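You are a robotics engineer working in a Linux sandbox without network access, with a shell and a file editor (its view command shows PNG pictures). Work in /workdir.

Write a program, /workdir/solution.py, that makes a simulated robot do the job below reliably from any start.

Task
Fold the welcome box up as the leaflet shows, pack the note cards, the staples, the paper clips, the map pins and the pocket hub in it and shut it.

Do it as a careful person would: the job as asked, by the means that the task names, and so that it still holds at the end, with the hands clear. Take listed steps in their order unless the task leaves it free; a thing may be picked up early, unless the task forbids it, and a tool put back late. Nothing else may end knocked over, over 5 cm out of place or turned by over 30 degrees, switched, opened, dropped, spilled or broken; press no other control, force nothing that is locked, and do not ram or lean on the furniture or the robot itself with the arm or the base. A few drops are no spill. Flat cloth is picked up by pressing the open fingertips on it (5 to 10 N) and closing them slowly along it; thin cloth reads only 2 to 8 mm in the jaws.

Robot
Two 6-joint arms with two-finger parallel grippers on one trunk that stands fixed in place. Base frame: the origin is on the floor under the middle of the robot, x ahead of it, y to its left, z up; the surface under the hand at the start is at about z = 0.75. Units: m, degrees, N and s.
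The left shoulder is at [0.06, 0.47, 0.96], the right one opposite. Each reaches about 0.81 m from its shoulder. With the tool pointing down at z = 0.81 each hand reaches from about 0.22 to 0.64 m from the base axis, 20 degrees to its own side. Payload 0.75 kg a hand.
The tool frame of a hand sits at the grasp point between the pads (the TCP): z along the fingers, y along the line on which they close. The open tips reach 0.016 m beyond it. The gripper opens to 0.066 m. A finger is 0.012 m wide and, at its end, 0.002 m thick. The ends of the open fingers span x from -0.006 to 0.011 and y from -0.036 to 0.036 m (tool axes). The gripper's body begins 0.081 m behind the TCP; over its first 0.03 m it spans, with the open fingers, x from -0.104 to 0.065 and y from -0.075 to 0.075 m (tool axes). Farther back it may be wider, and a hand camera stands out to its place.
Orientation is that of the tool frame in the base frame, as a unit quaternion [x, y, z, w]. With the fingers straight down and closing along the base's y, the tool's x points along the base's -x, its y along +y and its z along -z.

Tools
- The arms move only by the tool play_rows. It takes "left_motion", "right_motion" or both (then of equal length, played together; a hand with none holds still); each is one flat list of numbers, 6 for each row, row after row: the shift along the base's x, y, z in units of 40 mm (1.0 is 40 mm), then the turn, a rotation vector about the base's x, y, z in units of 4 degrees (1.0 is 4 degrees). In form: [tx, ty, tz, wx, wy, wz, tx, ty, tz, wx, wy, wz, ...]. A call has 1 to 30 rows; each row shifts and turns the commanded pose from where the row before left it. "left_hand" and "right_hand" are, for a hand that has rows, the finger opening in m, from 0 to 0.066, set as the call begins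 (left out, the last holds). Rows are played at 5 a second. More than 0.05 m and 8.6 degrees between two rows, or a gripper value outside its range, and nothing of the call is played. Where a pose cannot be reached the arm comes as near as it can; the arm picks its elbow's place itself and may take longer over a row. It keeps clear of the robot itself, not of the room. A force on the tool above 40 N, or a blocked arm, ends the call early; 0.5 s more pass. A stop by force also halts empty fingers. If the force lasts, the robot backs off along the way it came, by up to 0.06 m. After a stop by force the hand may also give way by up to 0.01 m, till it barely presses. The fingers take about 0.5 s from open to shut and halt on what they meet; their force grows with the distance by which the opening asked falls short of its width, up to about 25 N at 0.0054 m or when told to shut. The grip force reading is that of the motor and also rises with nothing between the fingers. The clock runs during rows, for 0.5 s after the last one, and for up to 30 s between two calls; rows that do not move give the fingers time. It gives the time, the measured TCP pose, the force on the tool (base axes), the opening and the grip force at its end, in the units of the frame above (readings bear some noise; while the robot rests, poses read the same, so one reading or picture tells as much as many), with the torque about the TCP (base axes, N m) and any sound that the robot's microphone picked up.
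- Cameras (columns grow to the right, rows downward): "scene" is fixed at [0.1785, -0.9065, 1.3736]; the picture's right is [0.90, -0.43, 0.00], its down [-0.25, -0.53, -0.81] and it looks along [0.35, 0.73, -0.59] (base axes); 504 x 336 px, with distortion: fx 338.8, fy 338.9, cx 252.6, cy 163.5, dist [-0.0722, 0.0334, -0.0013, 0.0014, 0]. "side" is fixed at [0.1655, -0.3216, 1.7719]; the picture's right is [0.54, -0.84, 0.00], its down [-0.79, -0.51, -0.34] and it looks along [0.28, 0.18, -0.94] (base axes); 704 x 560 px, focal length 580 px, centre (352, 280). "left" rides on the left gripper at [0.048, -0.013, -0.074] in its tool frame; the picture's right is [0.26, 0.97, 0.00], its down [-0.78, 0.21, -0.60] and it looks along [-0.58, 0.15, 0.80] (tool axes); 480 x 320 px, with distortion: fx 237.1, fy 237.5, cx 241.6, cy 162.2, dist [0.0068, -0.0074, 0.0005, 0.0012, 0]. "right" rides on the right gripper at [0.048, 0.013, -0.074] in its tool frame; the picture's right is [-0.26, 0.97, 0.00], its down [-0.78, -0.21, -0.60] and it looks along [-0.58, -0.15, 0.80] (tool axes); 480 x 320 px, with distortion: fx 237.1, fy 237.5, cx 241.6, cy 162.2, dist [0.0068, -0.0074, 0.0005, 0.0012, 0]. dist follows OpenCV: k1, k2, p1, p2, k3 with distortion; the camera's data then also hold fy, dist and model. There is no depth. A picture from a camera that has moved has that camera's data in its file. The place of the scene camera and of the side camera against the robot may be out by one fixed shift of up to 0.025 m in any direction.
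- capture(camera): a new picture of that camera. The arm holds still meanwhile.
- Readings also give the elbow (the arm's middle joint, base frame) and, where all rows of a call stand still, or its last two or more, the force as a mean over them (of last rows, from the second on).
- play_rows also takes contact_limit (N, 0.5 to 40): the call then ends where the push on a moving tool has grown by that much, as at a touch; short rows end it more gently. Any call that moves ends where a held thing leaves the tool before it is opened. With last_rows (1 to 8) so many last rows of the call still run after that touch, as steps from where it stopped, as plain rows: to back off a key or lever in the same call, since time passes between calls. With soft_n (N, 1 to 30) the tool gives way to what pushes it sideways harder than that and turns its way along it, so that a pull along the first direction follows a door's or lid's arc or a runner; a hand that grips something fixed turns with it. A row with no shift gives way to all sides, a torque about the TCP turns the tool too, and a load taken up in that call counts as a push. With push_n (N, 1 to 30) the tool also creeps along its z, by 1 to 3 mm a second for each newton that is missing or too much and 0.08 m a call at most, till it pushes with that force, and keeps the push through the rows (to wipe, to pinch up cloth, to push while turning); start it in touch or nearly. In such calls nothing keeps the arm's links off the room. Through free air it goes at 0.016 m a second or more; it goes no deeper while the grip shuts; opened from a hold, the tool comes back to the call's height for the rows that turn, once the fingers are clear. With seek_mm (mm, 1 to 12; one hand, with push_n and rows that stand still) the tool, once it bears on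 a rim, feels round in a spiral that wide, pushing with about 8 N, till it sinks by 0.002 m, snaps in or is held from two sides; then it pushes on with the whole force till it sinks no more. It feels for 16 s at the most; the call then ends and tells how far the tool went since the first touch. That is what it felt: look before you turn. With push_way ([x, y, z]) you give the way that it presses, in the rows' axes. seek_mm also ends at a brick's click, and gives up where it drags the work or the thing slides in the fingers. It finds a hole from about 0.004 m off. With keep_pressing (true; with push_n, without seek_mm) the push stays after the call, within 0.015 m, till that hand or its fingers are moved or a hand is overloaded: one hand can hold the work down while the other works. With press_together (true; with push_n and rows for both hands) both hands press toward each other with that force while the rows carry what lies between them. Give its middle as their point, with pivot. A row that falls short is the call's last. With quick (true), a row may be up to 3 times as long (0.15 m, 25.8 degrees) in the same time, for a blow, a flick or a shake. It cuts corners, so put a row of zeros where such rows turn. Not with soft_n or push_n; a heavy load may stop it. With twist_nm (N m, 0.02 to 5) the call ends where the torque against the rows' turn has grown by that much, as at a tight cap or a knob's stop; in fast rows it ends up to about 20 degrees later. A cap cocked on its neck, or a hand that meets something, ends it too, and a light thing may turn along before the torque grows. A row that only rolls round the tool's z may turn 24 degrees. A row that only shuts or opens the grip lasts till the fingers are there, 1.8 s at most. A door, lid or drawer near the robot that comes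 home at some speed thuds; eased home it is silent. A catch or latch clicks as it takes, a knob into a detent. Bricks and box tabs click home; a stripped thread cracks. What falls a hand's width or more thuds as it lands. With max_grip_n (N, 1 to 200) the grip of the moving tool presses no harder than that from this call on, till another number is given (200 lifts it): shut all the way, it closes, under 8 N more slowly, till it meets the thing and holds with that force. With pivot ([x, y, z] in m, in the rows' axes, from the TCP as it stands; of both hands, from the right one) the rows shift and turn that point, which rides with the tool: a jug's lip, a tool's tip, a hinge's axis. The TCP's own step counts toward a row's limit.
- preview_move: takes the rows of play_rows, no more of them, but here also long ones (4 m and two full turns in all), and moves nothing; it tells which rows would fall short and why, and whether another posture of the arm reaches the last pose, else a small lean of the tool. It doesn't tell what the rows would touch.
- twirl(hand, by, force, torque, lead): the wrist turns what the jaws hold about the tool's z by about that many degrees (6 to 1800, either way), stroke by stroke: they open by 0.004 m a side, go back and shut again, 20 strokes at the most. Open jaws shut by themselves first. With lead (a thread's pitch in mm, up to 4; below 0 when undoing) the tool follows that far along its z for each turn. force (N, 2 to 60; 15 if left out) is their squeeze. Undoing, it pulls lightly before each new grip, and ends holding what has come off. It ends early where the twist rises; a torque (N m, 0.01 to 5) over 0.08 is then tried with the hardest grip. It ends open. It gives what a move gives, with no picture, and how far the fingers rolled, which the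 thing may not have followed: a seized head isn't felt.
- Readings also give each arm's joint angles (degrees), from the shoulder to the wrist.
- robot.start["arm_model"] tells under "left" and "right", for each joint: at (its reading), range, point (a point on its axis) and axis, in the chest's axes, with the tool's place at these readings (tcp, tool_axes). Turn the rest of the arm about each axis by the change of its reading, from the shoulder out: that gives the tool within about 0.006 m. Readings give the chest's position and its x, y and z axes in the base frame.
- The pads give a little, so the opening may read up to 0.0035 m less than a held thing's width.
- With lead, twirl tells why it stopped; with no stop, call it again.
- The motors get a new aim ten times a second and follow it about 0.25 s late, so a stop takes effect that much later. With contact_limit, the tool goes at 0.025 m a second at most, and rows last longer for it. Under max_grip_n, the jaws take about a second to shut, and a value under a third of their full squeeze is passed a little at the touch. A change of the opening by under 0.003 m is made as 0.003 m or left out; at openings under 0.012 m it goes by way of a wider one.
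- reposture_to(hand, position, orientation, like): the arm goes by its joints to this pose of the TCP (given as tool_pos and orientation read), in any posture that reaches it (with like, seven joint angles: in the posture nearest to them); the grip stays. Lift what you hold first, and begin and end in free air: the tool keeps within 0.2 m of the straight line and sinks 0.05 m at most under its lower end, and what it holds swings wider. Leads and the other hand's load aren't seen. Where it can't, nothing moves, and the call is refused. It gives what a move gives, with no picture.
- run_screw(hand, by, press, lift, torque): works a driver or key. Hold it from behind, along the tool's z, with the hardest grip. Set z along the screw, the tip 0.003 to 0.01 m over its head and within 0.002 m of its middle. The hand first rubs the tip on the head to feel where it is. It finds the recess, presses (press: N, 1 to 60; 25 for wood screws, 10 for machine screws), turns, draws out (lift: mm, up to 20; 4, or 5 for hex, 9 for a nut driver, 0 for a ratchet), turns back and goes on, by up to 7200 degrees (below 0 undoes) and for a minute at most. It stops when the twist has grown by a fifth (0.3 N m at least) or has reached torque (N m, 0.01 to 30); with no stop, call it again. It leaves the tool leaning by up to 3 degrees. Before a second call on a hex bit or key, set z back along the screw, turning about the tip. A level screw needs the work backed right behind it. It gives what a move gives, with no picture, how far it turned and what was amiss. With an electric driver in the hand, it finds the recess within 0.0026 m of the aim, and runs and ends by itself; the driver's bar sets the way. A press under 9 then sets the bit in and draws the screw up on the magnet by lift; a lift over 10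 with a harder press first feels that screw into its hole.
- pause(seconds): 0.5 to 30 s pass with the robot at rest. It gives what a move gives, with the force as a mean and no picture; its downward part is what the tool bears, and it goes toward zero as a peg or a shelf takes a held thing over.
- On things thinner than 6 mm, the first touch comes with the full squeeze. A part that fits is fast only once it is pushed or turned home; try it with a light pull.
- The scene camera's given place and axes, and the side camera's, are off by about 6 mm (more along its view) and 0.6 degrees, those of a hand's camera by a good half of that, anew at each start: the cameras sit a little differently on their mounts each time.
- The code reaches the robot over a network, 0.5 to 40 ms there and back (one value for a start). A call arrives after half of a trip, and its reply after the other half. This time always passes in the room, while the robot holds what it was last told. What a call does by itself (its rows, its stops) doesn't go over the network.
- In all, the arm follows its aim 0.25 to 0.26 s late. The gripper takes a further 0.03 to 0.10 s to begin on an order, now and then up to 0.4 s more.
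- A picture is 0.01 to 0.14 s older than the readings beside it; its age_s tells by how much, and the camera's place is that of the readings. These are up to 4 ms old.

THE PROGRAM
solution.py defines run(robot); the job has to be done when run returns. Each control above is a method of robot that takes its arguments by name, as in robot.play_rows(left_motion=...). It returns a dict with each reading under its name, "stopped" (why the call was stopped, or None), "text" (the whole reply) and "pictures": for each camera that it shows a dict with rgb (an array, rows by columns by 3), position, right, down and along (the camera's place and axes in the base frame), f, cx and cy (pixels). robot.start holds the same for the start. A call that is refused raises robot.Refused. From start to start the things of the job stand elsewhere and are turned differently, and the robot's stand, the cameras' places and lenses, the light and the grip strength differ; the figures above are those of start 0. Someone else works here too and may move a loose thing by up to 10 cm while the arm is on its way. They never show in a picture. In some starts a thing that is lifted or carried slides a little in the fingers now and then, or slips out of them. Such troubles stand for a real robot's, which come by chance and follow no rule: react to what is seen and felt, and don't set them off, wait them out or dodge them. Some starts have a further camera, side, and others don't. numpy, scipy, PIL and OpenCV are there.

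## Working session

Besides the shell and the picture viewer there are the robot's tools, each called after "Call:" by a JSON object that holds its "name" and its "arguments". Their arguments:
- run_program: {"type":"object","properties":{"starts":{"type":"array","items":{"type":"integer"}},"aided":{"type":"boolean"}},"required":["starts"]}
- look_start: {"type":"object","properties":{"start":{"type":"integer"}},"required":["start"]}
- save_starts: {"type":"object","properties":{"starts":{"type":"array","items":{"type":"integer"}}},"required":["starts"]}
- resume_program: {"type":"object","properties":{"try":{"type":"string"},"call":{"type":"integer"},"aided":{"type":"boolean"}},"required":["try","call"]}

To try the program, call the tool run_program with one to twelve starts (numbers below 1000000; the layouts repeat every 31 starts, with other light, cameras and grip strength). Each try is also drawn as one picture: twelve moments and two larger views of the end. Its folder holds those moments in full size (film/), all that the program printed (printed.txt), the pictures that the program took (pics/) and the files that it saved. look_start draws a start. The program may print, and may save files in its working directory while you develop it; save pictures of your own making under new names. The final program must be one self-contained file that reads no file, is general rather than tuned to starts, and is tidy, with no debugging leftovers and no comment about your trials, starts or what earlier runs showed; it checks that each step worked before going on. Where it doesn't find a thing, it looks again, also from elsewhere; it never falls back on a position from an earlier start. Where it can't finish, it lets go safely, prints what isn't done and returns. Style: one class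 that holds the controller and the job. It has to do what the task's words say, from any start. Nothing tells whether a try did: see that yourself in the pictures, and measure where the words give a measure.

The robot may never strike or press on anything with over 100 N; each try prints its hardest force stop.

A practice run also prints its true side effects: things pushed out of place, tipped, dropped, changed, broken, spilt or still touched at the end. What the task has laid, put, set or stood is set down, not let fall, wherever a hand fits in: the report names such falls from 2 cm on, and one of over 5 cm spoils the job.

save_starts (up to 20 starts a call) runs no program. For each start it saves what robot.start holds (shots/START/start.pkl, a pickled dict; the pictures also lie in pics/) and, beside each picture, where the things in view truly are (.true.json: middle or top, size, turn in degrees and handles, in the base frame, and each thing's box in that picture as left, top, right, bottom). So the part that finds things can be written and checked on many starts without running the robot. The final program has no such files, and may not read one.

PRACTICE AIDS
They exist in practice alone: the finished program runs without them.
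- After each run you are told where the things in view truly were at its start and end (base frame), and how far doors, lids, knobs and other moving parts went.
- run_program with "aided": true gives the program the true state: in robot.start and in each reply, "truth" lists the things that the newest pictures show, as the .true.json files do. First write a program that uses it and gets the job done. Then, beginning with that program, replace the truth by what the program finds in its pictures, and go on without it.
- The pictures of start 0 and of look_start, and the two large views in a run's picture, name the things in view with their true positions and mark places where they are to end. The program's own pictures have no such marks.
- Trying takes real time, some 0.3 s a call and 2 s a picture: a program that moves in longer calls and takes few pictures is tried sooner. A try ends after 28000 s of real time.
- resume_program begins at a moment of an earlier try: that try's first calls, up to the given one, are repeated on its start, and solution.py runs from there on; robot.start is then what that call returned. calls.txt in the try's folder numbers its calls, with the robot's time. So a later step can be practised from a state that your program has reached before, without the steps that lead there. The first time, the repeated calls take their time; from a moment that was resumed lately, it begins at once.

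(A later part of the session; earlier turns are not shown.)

```bash
cd /workdir; mkdir -p src
cat > src/kin.py <<'E'
import numpy as np, cv2, time, pickle
from scipy.spatial.transform import Rotation as Rot
np.set_printoptions(precision=4,suppress=True,linewidth=200)
rad=np.radians; deg=np.degrees
SHOULDER={'left':np.array([0.06,0.47,0.96]),'right':np.array([0.06,-0.47,0.96])}
SIGN={'left':np.array([-1,1,1,-1,1,-1.]),'right':np.ones(6)}
QLO=rad([-175,-104,2,-175,-105,-175]); QHI=rad([175,70,178,175,126,175])
def Rx(a): c,s=np.cos(a),np.sin(a); return np.array([[1,0,0],[0,c,-s],[0,s,c]])
def Ry(a): c,s=np.cos(a),np.sin(a); return np.array([[c,0,s],[0,1,0],[-s,0,c]])
def Rz(a): c,s=np.cos(a),np.sin(a); return np.array([[c,-s,0],[s,c,0],[0,0,1]])
def pose(p,R=np.eye(3)):
    T=np.eye(4); T[:3,:3]=R; T[:3,3]=p; return T
def inv(T): return pose(-T[:3,:3].T@T[:3,3],T[:3,:3].T)
def unit(v): v=np.asarray(v,float); return v/np.linalg.norm(v)
def app(T,p): return np.asarray(p,float)@T[:3,:3].T+T[:3,3]
def frame(z,y):
    z=unit(z); y=np.asarray(y,float); y=unit(y-z*(y@z)); return np.c_[np.cross(y,z),y,z]
def links(h,q):
    T=pose(SHOULDER[h],Rz(q[0])); out=[T]
    for p,R in (([0,0,0],Ry(q[1])),([0.05955,0,0.3],Ry(q[2])),([0,0,0.2],Rz(q[3])),([0,0,0.1],Ry(q[4])),([0,0,0.1998],Rz(q[5]))):
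        T=T@pose(p,R); out.append(T)
    return out
def fk(h,q): return links(h,q)[-1]
def ik(h,T,near=None):
    w=T[:3,3]-0.1998*T[:3,2]-SHOULDER[h]
    q1=np.arctan2(w[1],w[0]); r=np.hypot(w[0],w[1]); d=np.linalg.norm(w)
    a=np.hypot(0.05955,0.3); b=0.3; off=np.arctan2(0.05955,0.3)
    c=(d*d-a*a-b*b)/(2*a*b)
    if abs(c)>1: return None
    e=np.arccos(c)
    q2=np.arctan2(r,w[2])-np.arctan2(b*np.sin(e),a+b*np.cos(e))-off; q3=e+off
    M=(Rz(q1)@Ry(q2+q3)).T@T[:3,:3]
    q5=np.arccos(np.clip(M[2,2],-1,1)); q4=np.arctan2(M[1,2],M[0,2]); q6=np.arctan2(M[2,1],-M[2,0])
    q=np.array([q1,q2,q3,q4,q5,q6])
    if near is not None:
        alt=q+[0,0,0,np.pi,-2*q5,np.pi]
        c=[near+(x-near+np.pi)%(2*np.pi)-np.pi for x in (q,alt)]
        q=min(c,key=lambda x:np.abs(x-near).sum())
    return q
def margin(q): return -99 if q is None else deg(min((q-QLO).min(),(QHI-q).min()))
def rotvec(R): return Rot.from_matrix(R).as_rotvec()
def rotm(v): return Rot.from_rotvec(v).as_matrix()
def between(A,B,s): return pose(A[:3,3]+(B[:3,3]-A[:3,3])*s,rotm(rotvec(B[:3,:3]@A[:3,:3].T)*s)@A[:3,:3])
class Cam:
    def __init__(s,p):
        s.rgb=p['rgb']; s.K=np.array([[p['f'],0,p['cx']],[0,p.get('fy',p['f']),p['cy']],[0,0,1.]])
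        s.dist=np.array(p.get('dist',np.zeros(5)),float)
        R=Rot.from_matrix(np.c_[p['right'],p['down'],p['along']]).as_matrix()
        s.T=pose(p['position'],R)
    def proj(s,P,T=None):
        c=app(inv(s.T if T is None else T),P); z=np.maximum(c[...,2],1e-3)
        x=c[...,0]/z; y=c[...,1]/z; r2=np.minimum(x*x+y*y,2.0); k1,k2,p1,p2,k3=s.dist
        g=1+r2*(k1+r2*(k2+r2*k3))
        u=x*g+2*p1*x*y+p2*(r2+2*x*x); v=y*g+p1*(r2+2*y*y)+2*p2*x*y
        return np.stack([u*s.K[0,0]+s.K[0,2],v*s.K[1,1]+s.K[1,2]],-1)
E
cat > src/dev.py <<'E'
class Dev:
    def __init__(s,robot):
        s.rb=robot; s.r=robot.start; s.log=[]; s.truth={}
        s.take(robot.start)
        s.cmd={h:s.meas(h) for h in ('left','right')}
    def take(s,r):
        if 'left_tool_pos' in r: s.r=r
        for t in r.get('truth') or []: s.truth[t['name'].replace('welcome box ','')]=t
        if r.get('stopped'): print('STOP',r['stopped'])
        for k in r:
            if 'sound' in k or 'hear' in k: print('SOUND',k,r[k])
        return r
    def meas(s,h): return pose(s.r[h+'_tool_pos'],Rot.from_quat(s.r[h+'_orientation']).as_matrix())
    def q(s,h): return rad(np.array(s.r[h+'_joint angles'])[[0,1,3,4,5,6]])*SIGN[h]
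    def F(s,h): return np.array(s.r[h+'_ft_force'])
    def dense(s,A,path,v,w):
        out=[]
        for B in path:
            n=int(np.ceil(max(np.linalg.norm(B[:3,3]-A[:3,3])/(v/5),deg(np.linalg.norm(rotvec(B[:3,:3]@A[:3,:3].T)))/(w/5),1e-6)))
            out+=[between(A,B,(i+1)/n) for i in range(n)]; A=B
        return out
    def go(s,h,path,v=0.2,w=40,hand=None,**kw):
        if isinstance(path,np.ndarray) and path.ndim==2: path=[path]
        P=s.dense(s.cmd[h],path,v,w)
        q=s.q(h)
        for T in P:
            q2=ik(h,T,q)
            if margin(q2)<0: print('UNREACH',h,T[:3,3],None if q2 is None else deg(q2)); break
            q=q2
        for i in range(0,len(P),30):
            rows=[];A=s.cmd[h]
            for B in P[i:i+30]:
                rows+=list((B[:3,3]-A[:3,3])/0.04)+list(deg(rotvec(B[:3,:3]@A[:3,:3].T))/4); A=B
            a={h+'_motion':[float(x) for x in rows]}
            if hand is not None: a[h+'_hand']=hand
            r=s.take(s.rb.play_rows(**a,**kw)); s.cmd[h]=A
            if r['stopped']:
                s.cmd[h]=s.meas(h); return r
        return r
    def grip(s,h,o,**kw): return s.go(h,[s.cmd[h]],hand=o,**kw)
    def cap(s,c,tag=''):
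        r=s.take(s.rb.capture(camera=c)); p=r['pictures'][c]
        s.log.append(dict(cam=c,tag=tag,pic=p,r={k:v for k,v in s.r.items() if k not in('pictures','truth','text')},truth=dict(s.truth),cmd=dict(s.cmd)))
        return Cam(p)
    def save(s): pickle.dump(s.log,open('log.pkl','wb'))
    def box(s):
        b=s.truth['welcome box']; c=np.array(b['centre']); yaw=rad(b['yaw'])
        return pose([c[0],c[1],0.75],Rz(yaw))
    def st(s,h,tag=''):
        b=s.truth['welcome box']
        print(tag,'t',s.r['t'],'err',((s.meas(h)[:3,3]-s.cmd[h][:3,3])*1000).round(1),'F',s.F(h),'op',s.r[h+'_opening'],'box',b['centre'],b['yaw'],b['tilt'],{''.join(w[0] for w in k.split()):t['now'] for k,t in s.truth.items() if abs(t.get('now',0))>0.5})
E
cat > src/e1.py <<'E'
def run(robot):
    d=Dev(robot); t0=time.time()
    h='right'
    # gripper shape
    z=unit([0.8,0.6,0]); y=np.array([-0.6,0.8,0])
    p=[0.58,-0.10,1.33]
    d.go(h,pose(p,frame(z,y))); d.cap('side','open top')
    d.grip(h,0); d.cap('side','shut top'); d.cap('right','shut')
    d.go(h,pose(p,frame(z,[0,0,1]))); d.cap('side','shut side')
    d.grip(h,0.066); d.cap('side','open side')
    d.go(h,pose(p,frame(z,y)))
    B=d.box()
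    CT=inv(d.meas(h))@d.cap('right').T
    print(CT)
    # views of the blank
    for yaw,tilt,tgt,dist in [(0,20,(0,0),0.33),(0,36,(0,0),0.25),(0,36,(0,0.18),0.25),(0,36,(0,-0.09),0.22),(0,0,(0,0),0.3),(45,10,(0,0),0.3),(90,10,(0,0),0.3),(135,20,(0,0),0.3),(45,30,(0,0.1),0.3),(-45,10,(0,0.1),0.3),(-90,20,(0,0.1),0.3),(0,20,(0,0),0.33)]:
        R=Rz(rad(yaw))@Ry(rad(tilt))@frame([0,0,-1],[0,1,0])
        Rc=R@CT[:3,:3]; look=unit(Rc@[0,-0.25,1])
        pc=app(B,[*tgt,0])-look*dist
        T=pose(pc,Rc)@inv(CT)
        q=ik(h,T); print(yaw,tilt,margin(q))
        if margin(q)<2: continue
        d.go(h,[T,T]); d.cap('right','blank'); d.st(h)
    d.save(); print(time.time()-t0)
E
cat src/kin.py src/dev.py src/e1.py > solution.py
```

```text
(no output)
```

Call:
{"name": "run_program", "arguments": {"starts": [20], "aided": true}}

```text
start 20: the program ran to its end; ended at 27 s after 23 calls; force stops 0; side effects: none; picture: runs/004_start20/film.png
truly, at the start (base frame, m): welcome box middle [0.481, -0.191, 0.751], turned 179.0 degrees; note cards middle [0.42, 0.151, 0.763], turned 70.0 degrees; welcome box inside top [0.481, -0.193, 0.753], turned 179.0 degrees; staples middle [0.489, 0.092, 0.762], turned 155.0 degrees; paper clips middle [0.512, 0.153, 0.764], turned 160.0 degrees; map pins middle [0.577, 0.051, 0.764], turned 153.0 degrees; pocket hub middle [0.601, 0.114, 0.762], turned 159.0 degrees; goods tray middle [0.51, 0.113, 0.754], turned 67.0 degrees; welcome box right front ear middle [0.359, -0.081, 0.751], turned to -0.0 degrees (shut 90.0, open 0.0); welcome box right side middle [0.356, -0.188, 0.751], turned to 0.0 degrees (shut 90.0, open 0.0); welcome box inner wall middle [0.485, -0.031, 0.751], turned to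 -0.0 degrees (shut 90.0, open 0.0); welcome box wall top middle [0.485, -0.058, 0.751], turned to -0.0 degrees (shut 90.0, open 0.0); welcome box right back ear middle [0.354, -0.293, 0.751], turned to 0.0 degrees (shut 90.0, open 0.0); welcome box front wall middle [0.484, -0.085, 0.751], turned to -0.0 degrees (shut 90.0, open 0.0); welcome box back wall middle [0.479, -0.297, 0.751], turned to -0.0 degrees (shut 90.0, open 0.0); welcome box right lid wing middle [0.361, -0.398, 0.751], turned to 0.0 degrees (shut 90.0, open 0.0)
truly, at the end (base frame, m): welcome box middle [0.481, -0.191, 0.751], turned 179.0 degrees; note cards middle [0.42, 0.151, 0.763], turned 70.0 degrees; welcome box inside top [0.481, -0.193, 0.753], turned 179.0 degrees; staples middle [0.489, 0.092, 0.762], turned 155.0 degrees; paper clips middle [0.512, 0.153, 0.764], turned 160.0 degrees; map pins middle [0.577, 0.051, 0.764], turned 153.0 degrees; pocket hub middle [0.601, 0.114, 0.762], turned 159.0 degrees; welcome box back wall middle [0.479, -0.297, 0.751], turned to -0.0 degrees (shut 90.0, open 0.0); welcome box lid middle [0.477, -0.397, 0.751], turned to 0.0 degrees (shut 90.0, open 0.0); welcome box left back ear middle [0.604, -0.299, 0.751], turned to 0.0 degrees (shut 90.0, open 0.0); welcome box right back ear middle [0.354, -0.293, 0.751], turned to 0.0 degrees (shut 90.0, open 0.0); welcome box left lid wing middle [0.592, -0.403, 0.751], turned to 0.0 degrees (shut 90.0, open 0.0); welcome box left side middle [0.607, -0.194, 0.751], turned to 0.0 degrees (shut 90.0, open 0.0); welcome box right lid wing middle [0.361, -0.398, 0.751], turned to 0.0 degrees (shut 90.0, open 0.0); welcome box right side middle [0.356, -0.188, 0.751], turned to 0.0 degrees (shut 90.0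, open 0.0); welcome box lid flap middle [0.474, -0.493, 0.751], turned to 0.0 degrees (shut 90.0, open 0.0)
truly, parts that move: welcome box right front ear turns from 90 (shut) to 0 (open) degrees: -0 at the start, -0 to -0 on the way, -0 at the end; welcome box right side turns from 90 (shut) to 0 (open) degrees: 0 at the start, 0 to 0 on the way, 0 at the end; welcome box inner wall turns from 90 (shut) to 0 (open) degrees: -0 at the start, -0 to -0 on the way, -0 at the end; welcome box wall top turns from 90 (shut) to 0 (open) degrees: -0 at the start, -0 to -0 on the way, -0 at the end; welcome box right back ear turns from 90 (shut) to 0 (open) degrees: 0 at the start, 0 to 0 on the way, 0 at the end; welcome box front wall turns from 90 (shut) to 0 (open) degrees: -0 at the start, -0 to -0 on the way, -0 at the end; welcome box back wall turns from 90 (shut) to 0 (open) degrees: -0 at the start, -0 to -0 on the way, -0 at the end; welcome box right lid wing turns from 90 (shut) to 0 (open) degrees: 0 at the start, 0 to 0 on the way, 0 at the end
[[-0.2572 -0.7743 -0.5782  0.0478]
 [ 0.9664 -0.2074 -0.152   0.0124]
 [-0.0022 -0.5978  0.8016 -0.0744]
 [ 0.      0.      0.      1.    ]]
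0 20 -99
0 36 -99
0 36 -99
0 36 -99
0 0 47.463014264269205
 t 14.3 err [-2.1  0.5  3. ] F [-0.6  1.3  0.8] op 0.066 box [0.481, -0.191, 0.751] 179.0 0 {}
45 10 31.00213925474663
 t 16.2 err [-5.  -0.3 -3. ] F [-3.7 -3.9 -0.7] op 0.066 box [0.481, -0.191, 0.751] 179.0 0 {}
90 10 37.17061150980867
 t 18.1 err [ -2.1   0.8 -10. ] F [4.8 3.9 0.3] op 0.066 box [0.481, -0.191, 0.751] 179.0 0 {}
135 20 44.28616938166644
 t 20.1 err [ 0.8 -2.  -9.7] F [4.5 4.5 0.8] op 0.066 box [0.481, -0.191, 0.751] 179.0 0 {}
45 30 -99
-45 10 42.00561797188959
 t 25.4 err [-0.9  2.  -9. ] F [5.6 3.  0.6] op 0.066 box [0.481, -0.191, 0.751] 179.0 0 {}
-90 20 50.41615312142223
 t 27.4 err [-1.2  2.3 -9.3] F [ 5.3  1.1 -0.2] op 0.066 box [0.481, -0.191, 0.751] 179.0 0 {}
0 20 -99
22.254080533981323
```

```bash
cd /workdir; ls runs/004_start20; python3 - <<'E'
exec(open('src/kin.py').read())
import glob
L=pickle.load(open(glob.glob('runs/004_start20/**/log.pkl',recursive=True)[0],'rb'))
ims=[]
for e in L:
    if e['cam']=='side':
        c=Cam(e['pic']); T=pose(e['r']['right_tool_pos'],Rot.from_quat(e['r']['right_orientation']).as_matrix())
        a,z=np.meshgrid(np.arange(-0.11,0.11,0.00033),np.arange(-0.15,0.04,0.00033))
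        P=np.stack([0*a,a,z],-1) if 'top' in e['tag'] else np.stack([a,0*a,z],-1)
        uv=c.proj(app(T,P)).astype(np.float32)
        im=cv2.remap(c.rgb,uv[...,0],uv[...,1],cv2.INTER_CUBIC)
        im=(255*np.clip(im/160.,0,1)**0.7).astype(np.uint8)
        ims.append(im)
cv2.imwrite('v/a.png',np.vstack([np.hstack(ims[:2]),np.hstack(ims[2:])])[...,::-1])
ims=[e['pic']['rgb'] for e in L if e['cam']=='right']
cv2.imwrite('v/b.png',np.vstack([np.hstack(ims[:4]),np.hstack(ims[4:8])])[...,::-1])
E
```

```text
calls.txt
film
film.png
log.pkl
pics
printed.txt
solution.py
```

View /workdir/v/a.png

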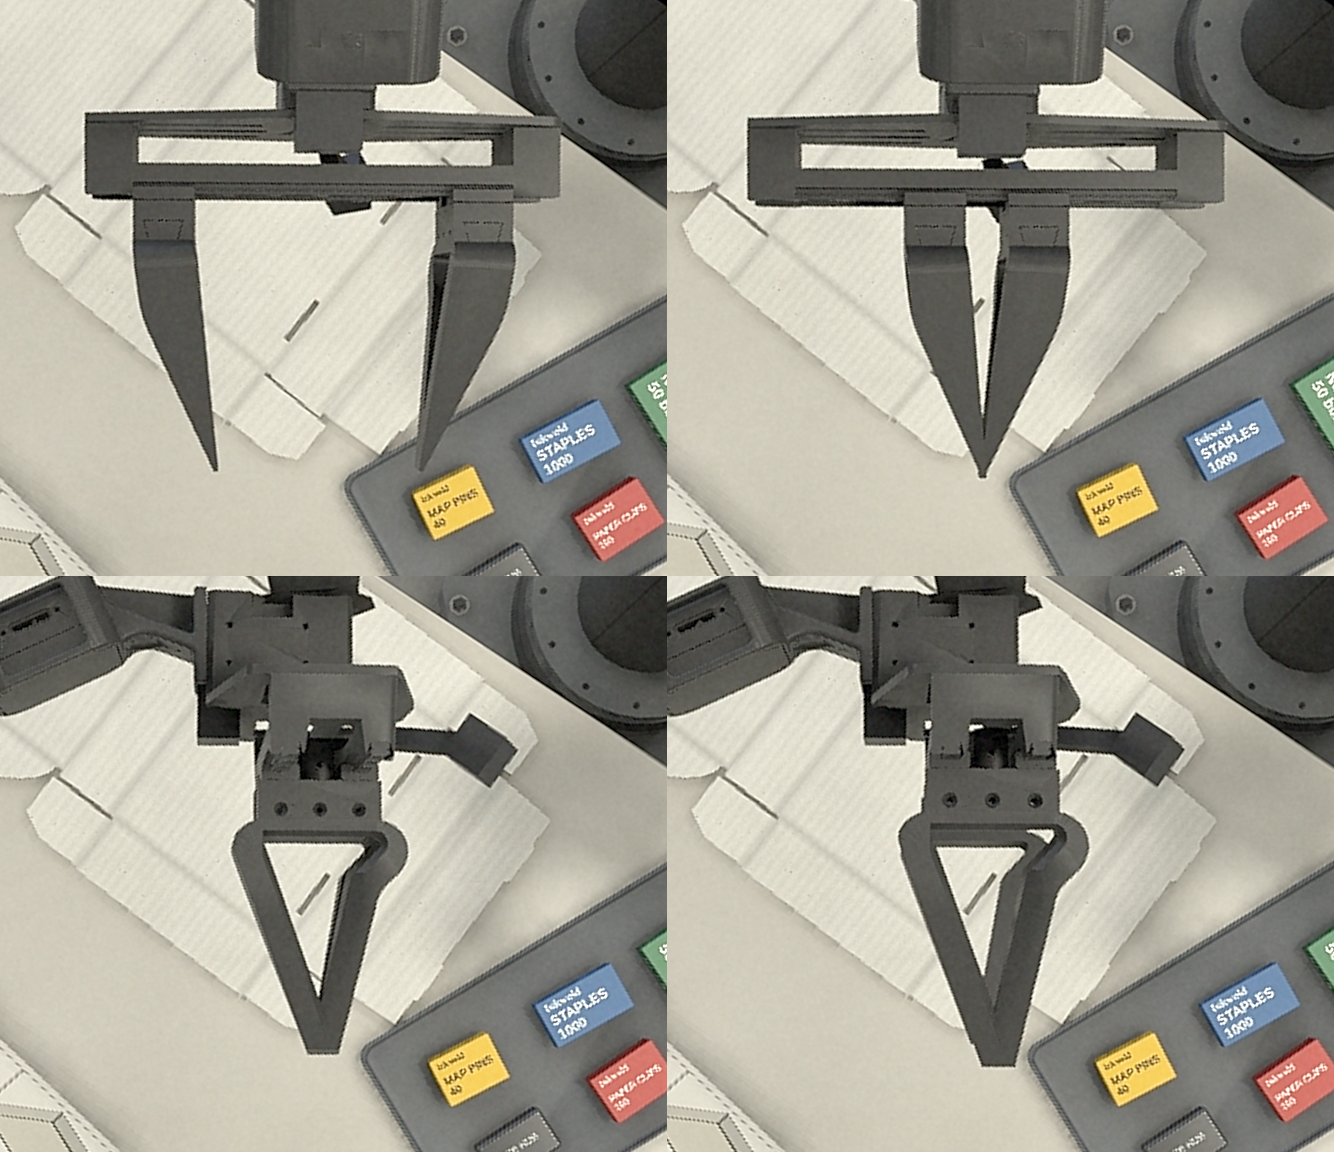

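View /workdir/v/b.png

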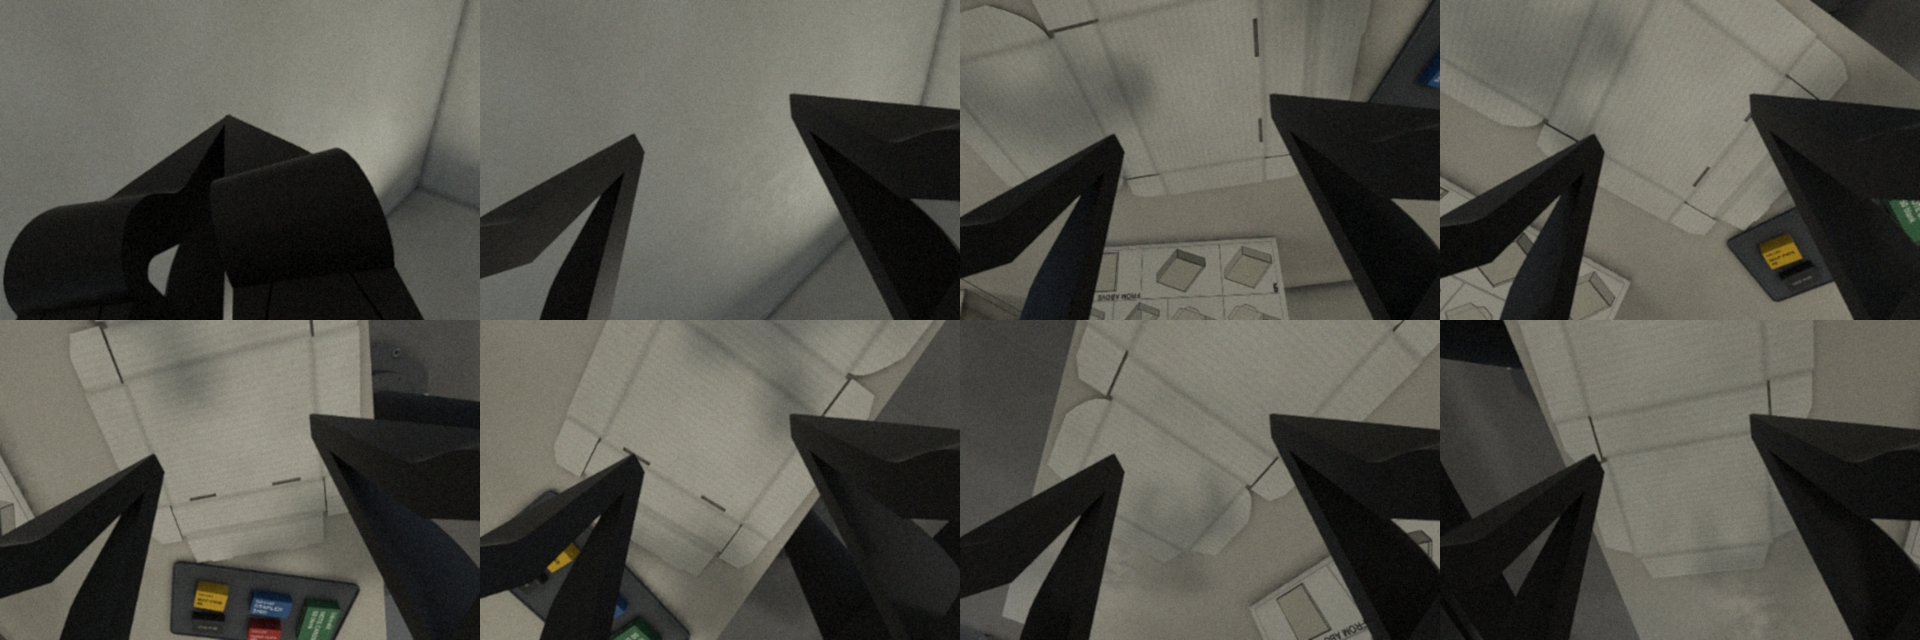

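```bash
cd /workdir
cat > src/e2.py <<'E'
def run(robot):
    d=Dev(robot); t0=time.time()
    B=d.box(); rng=np.random.default_rng(0)
    for h,n in (('right',36),('left',20)):
        CT=inv(d.meas(h))@d.cap(h).T
        home=d.cmd[h].copy()
        d.grip(h,0)
        k=0
        while k<n:
            yaw=rng.uniform(-180,180); tilt=rng.uniform(-45,25); roll=rng.uniform(-35,35)
            tgt=[rng.uniform(-.05,.05),rng.uniform(-.1,.12)]; dist=rng.uniform(0.2,0.4)
            R=Rz(rad(yaw))@Ry(rad(-tilt))@Rx(rad(roll))@frame([0,0,-1],[0,1,0])
            Rc=R@CT[:3,:3]; look=unit(Rc@[0,-0.35,1])
            if look[2]>-0.55: continue
            pc=app(B,[*tgt,0])-look*dist
            T=pose(pc,Rc)@inv(CT)
            if T[2,3]<0.81 or T[0,3]>0.6 or app(T,[0,0,-0.2])[0]>0.62: continue
            q=d.q(h); ok=True
            for X in d.dense(d.cmd[h],[T],0.1,20):
                q2=ik(h,X,q)
                if margin(q2)<5 or np.abs(q2-q).max()>0.3: ok=False;break
                q=q2
            if not ok: continue
            d.go(h,[T,T,T]); d.cap(h,'blank'); k+=1
        d.go(h,pose([0.25,0.6 if h=='left' else -0.75,1.1],home[:3,:3])) if 0 else None
        d.take(robot.reposture_to(hand=h,position=[0.25,0.6 if h=='left' else -0.6,1.1],orientation=[0,1,0,0])); d.cmd[h]=pose([0.25,0.6 if h=='left' else -0.6,1.1],frame([0,0,-1],[0,1,0])); d.st(h)
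    d.cap('side');d.cap('scene')
    d.save(); print(time.time()-t0)
E
cat src/kin.py src/dev.py src/e2.py > solution.py
python3 - <<'E'
exec(open('src/kin.py').read())
d=pickle.load(open('shots/20/start.pkl','rb'))
c=Cam(d['pictures']['side'])
# four hinge corners measured in the 4x zoom
px=np.array([[1210,258],[768,225],[733,787],[1172,820]])/4+[60-0.375,70-0.375]
P=np.array([[0.1015,-0.0816],[0.1015,0.0816],[-0.1015,0.0816],[-0.1015,-0.0816]])
B=pose([0.481,-0.191,0.75],Rz(rad(178.7)))
y,x=np.meshgrid(np.arange(-0.21,0.35,1/3000),np.arange(-0.17,0.17,1/3000))
uv=c.proj(app(B,np.stack([x,y,0*x+0.003],-1))).astype(np.float32)
im=cv2.remap(c.rgb,uv[...,0],uv[...,1],cv2.INTER_CUBIC); im=np.clip((im-50.)*2.2,0,255).astype(np.uint8)
half=[(0,-0.1813),(0.04,-0.1813),(0.04,-0.1835),(0.073,-0.1835),(0.073,-0.1813),(0.097,-0.1813),(0.097,-0.1295),(0.1012,-0.1295),(0.1012,-0.0782),(0.103,-0.0782),(0.103,-0.1368),(0.136,-0.1368),(0.148,-0.119),(0.148,-0.0782),(0.1497,-0.0782),(0.1497,0.0782),(0.148,0.0782),(0.148,0.116),(0.137,0.132),(0.103,0.132),(0.103,0.0782),(0.0995,0.0782),(0.0995,0.1291),(0.097,0.1291),(0.097,0.133),(0.135,0.178),(0.135,0.259),(0.097,0.275),(0.097,0.2823),(0.091,0.2823),(0.08,0.3213),(0,0.3213)]
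for sg in (1,-1):
    p=np.array([((b+0.21)*3000,(sg*a+0.17)*3000) for a,b in half]).astype(np.int32)
    cv2.polylines(im,[p],False,(255,0,0),1)
cv2.imwrite('v/a.png',im[...,::-1])
E
```

```text
(no output)
```

Call:
{"name": "run_program", "arguments": {"starts": [20,29], "aided": true}}

```text
start 20: the program ran to its end; ended at 186 s after 120 calls; force stops 0; side effects: none; picture: runs/005_start20/film.png
truly, at the start (base frame, m): welcome box middle [0.481, -0.191, 0.751], turned 179.0 degrees; note cards middle [0.42, 0.151, 0.763], turned 70.0 degrees; welcome box inside top [0.481, -0.193, 0.753], turned 179.0 degrees; staples middle [0.489, 0.092, 0.762], turned 155.0 degrees; paper clips middle [0.512, 0.153, 0.764], turned 160.0 degrees; map pins middle [0.577, 0.051, 0.764], turned 153.0 degrees; pocket hub middle [0.601, 0.114, 0.762], turned 159.0 degrees; goods tray middle [0.51, 0.113, 0.754], turned 67.0 degrees; welcome box right front ear middle [0.359, -0.081, 0.751], turned to -0.0 degrees (shut 90.0, open 0.0); welcome box right side middle [0.356, -0.188, 0.751], turned to 0.0 degrees (shut 90.0, open 0.0); welcome box inner wall middle [0.485, -0.031, 0.751], turned to -0.0 degrees (shut 90.0, open 0.0); welcome box wall top middle [0.485, -0.058, 0.751], turned to -0.0 degrees (shut 90.0, open 0.0); welcome box right back ear middle [0.354, -0.293, 0.751], turned to 0.0 degrees (shut 90.0, open 0.0); welcome box front wall middle [0.484, -0.085, 0.751], turned to -0.0 degrees (shut 90.0, open 0.0); welcome box back wall middle [0.479, -0.297, 0.751], turned to -0.0 degrees (shut 90.0, open 0.0); welcome box right lid wing middle [0.361, -0.398, 0.751], turned to 0.0 degrees (shut 90.0, open 0.0)
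truly, at the end (base frame, m): welcome box middle [0.481, -0.191, 0.751], turned 179.0 degrees; note cards middle [0.42, 0.151, 0.763], turned 70.0 degrees; welcome box inside top [0.481, -0.193, 0.753], turned 179.0 degrees; staples middle [0.489, 0.092, 0.762], turned 155.0 degrees; paper clips middle [0.512, 0.153, 0.764], turned 160.0 degrees; map pins middle [0.577, 0.051, 0.764], turned 153.0 degrees; pocket hub middle [0.601, 0.114, 0.762], turned 159.0 degrees; welcome box right lid wing middle [0.361, -0.398, 0.751], turned to 0.0 degrees (shut 90.0, open 0.0); welcome box lid flap middle [0.474, -0.493, 0.751], turned to 0.0 degrees (shut 90.0, open 0.0)
truly, parts that move: welcome box right front ear turns from 90 (shut) to 0 (open) degrees: -0 at the start, -0 to -0 on the way, -0 at the end; welcome box right side turns from 90 (shut) to 0 (open) degrees: 0 at the start, 0 to 0 on the way, 0 at the end; welcome box inner wall turns from 90 (shut) to 0 (open) degrees: -0 at the start, -0 to -0 on the way, -0 at the end; welcome box wall top turns from 90 (shut) to 0 (open) degrees: -0 at the start, -0 to -0 on the way, -0 at the end; welcome box right back ear turns from 90 (shut) to 0 (open) degrees: 0 at the start, 0 to 0 on the way, 0 at the end; welcome box front wall turns from 90 (shut) to 0 (open) degrees: -0 at the start, -0 to -0 on the way, -0 at the end; welcome box back wall turns from 90 (shut) to 0 (open) degrees: -0 at the start, -0 to -0 on the way, -0 at the end; welcome box right lid wing turns from 90 (shut) to 0 (open) degrees: 0 at the start, 0 to 0 on the way, 0 at the end
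 t 122.1 err [ 0.1  1.4 -8.7] F [ 0.   0.5 -2.1] op 0.0 box [0.481, -0.191, 0.751] 179.0 0 {}
 t 186.3 err [ 2.   1.  -3.9] F [1.7 1.5 0.8] op 0.0 box [0.481, -0.191, 0.751] 179.0 0 {}
151.12625074386597

start 29: the program ran to its end; ended at 195 s after 120 calls; force stops 0; side effects: none; picture: runs/005_start29/film.png
truly, at the start (base frame, m): welcome box middle [0.407, -0.18, 0.751], turned 160.0 degrees; note cards middle [0.367, 0.118, 0.763], turned 119.0 degrees; welcome box inside top [0.406, -0.181, 0.753], turned 160.0 degrees; staples middle [0.456, 0.13, 0.762], turned -156.0 degrees; paper clips middle [0.426, 0.189, 0.764], turned -151.0 degrees; map pins middle [0.545, 0.169, 0.764], turned -158.0 degrees; pocket hub middle [0.514, 0.229, 0.762], turned -152.0 degrees; welcome box right front ear middle [0.326, -0.036, 0.751], turned to -0.0 degrees (shut 90.0, open 0.0); welcome box right side middle [0.289, -0.137, 0.751], turned to 0.0 degrees (shut 90.0, open 0.0); welcome box right back ear middle [0.253, -0.235, 0.751], turned to 0.0 degrees (shut 90.0, open 0.0); welcome box front wall middle [0.443, -0.08, 0.751], turned to -0.0 degrees (shut 90.0, open 0.0); goods tray middle [0.455, 0.161, 0.754], turned 116.0 degrees; welcome box wall top middle [0.452, -0.055, 0.751], turned to -0.0 degrees (shut 90.0, open 0.0); welcome box inner wall middle [0.462, -0.029, 0.751], turned to -0.0 degrees (shut 90.0, open 0.0); welcome box back wall middle [0.37, -0.279, 0.751], turned to -0.0 degrees (shut 90.0, open 0.0); welcome box right lid wing middle [0.226, -0.337, 0.751], turned to 0.0 degrees (shut 90.0, open 0.0)
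truly, at the end (base frame, m): welcome box middle [0.407, -0.18, 0.751], turned 160.0 degrees; note cards middle [0.367, 0.118, 0.763], turned 119.0 degrees; welcome box inside top [0.406, -0.181, 0.753], turned 160.0 degrees; staples middle [0.456, 0.13, 0.762], turned -156.0 degrees; paper clips middle [0.426, 0.189, 0.764], turned -151.0 degrees; map pins middle [0.545, 0.169, 0.764], turned -158.0 degrees; pocket hub middle [0.514, 0.229, 0.762], turned -152.0 degrees; welcome box lid flap middle [0.303, -0.464, 0.751], turned to 0.0 degrees (shut 90.0, open 0.0); welcome box lid middle [0.336, -0.373, 0.751], turned to 0.0 degrees (shut 90.0, open 0.0); welcome box right lid wing middle [0.226, -0.337, 0.751], turned to 0.0 degrees (shut 90.0, open 0.0); welcome box left lid wing middle [0.443, -0.416, 0.751], turned to 0.0 degrees (shut 90.0, open 0.0)
truly, parts that move: welcome box right front ear turns from 90 (shut) to 0 (open) degrees: -0 at the start, -0 to -0 on the way, -0 at the end; welcome box right side turns from 90 (shut) to 0 (open) degrees: 0 at the start, 0 to 0 on the way, 0 at the end; welcome box right back ear turns from 90 (shut) to 0 (open) degrees: 0 at the start, 0 to 0 on the way, 0 at the end; welcome box front wall turns from 90 (shut) to 0 (open) degrees: -0 at the start, -0 to -0 on the way, -0 at the end; welcome box wall top turns from 90 (shut) to 0 (open) degrees: -0 at the start, -0 to -0 on the way, -0 at the end; welcome box inner wall turns from 90 (shut) to 0 (open) degrees: -0 at the start, -0 to -0 on the way, -0 at the end; welcome box back wall turns from 90 (shut) to 0 (open) degrees: -0 at the start, -0 to -0 on the way, -0 at the end; welcome box right lid wing turns from 90 (shut) to 0 (open) degrees: 0 at the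 start, 0 to 0 on the way, 0 at the end
 t 127.9 err [ 2.3 -1.  -3.3] F [ 2.  -1.3  2.4] op 0.0 box [0.407, -0.18, 0.751] 160.0 0 {}
 t 194.6 err [ 2.3  0.4 -3.2] F [2.1 0.2 0.9] op 0.0 box [0.407, -0.18, 0.751] 160.0 0 {}
156.4424352645874
```

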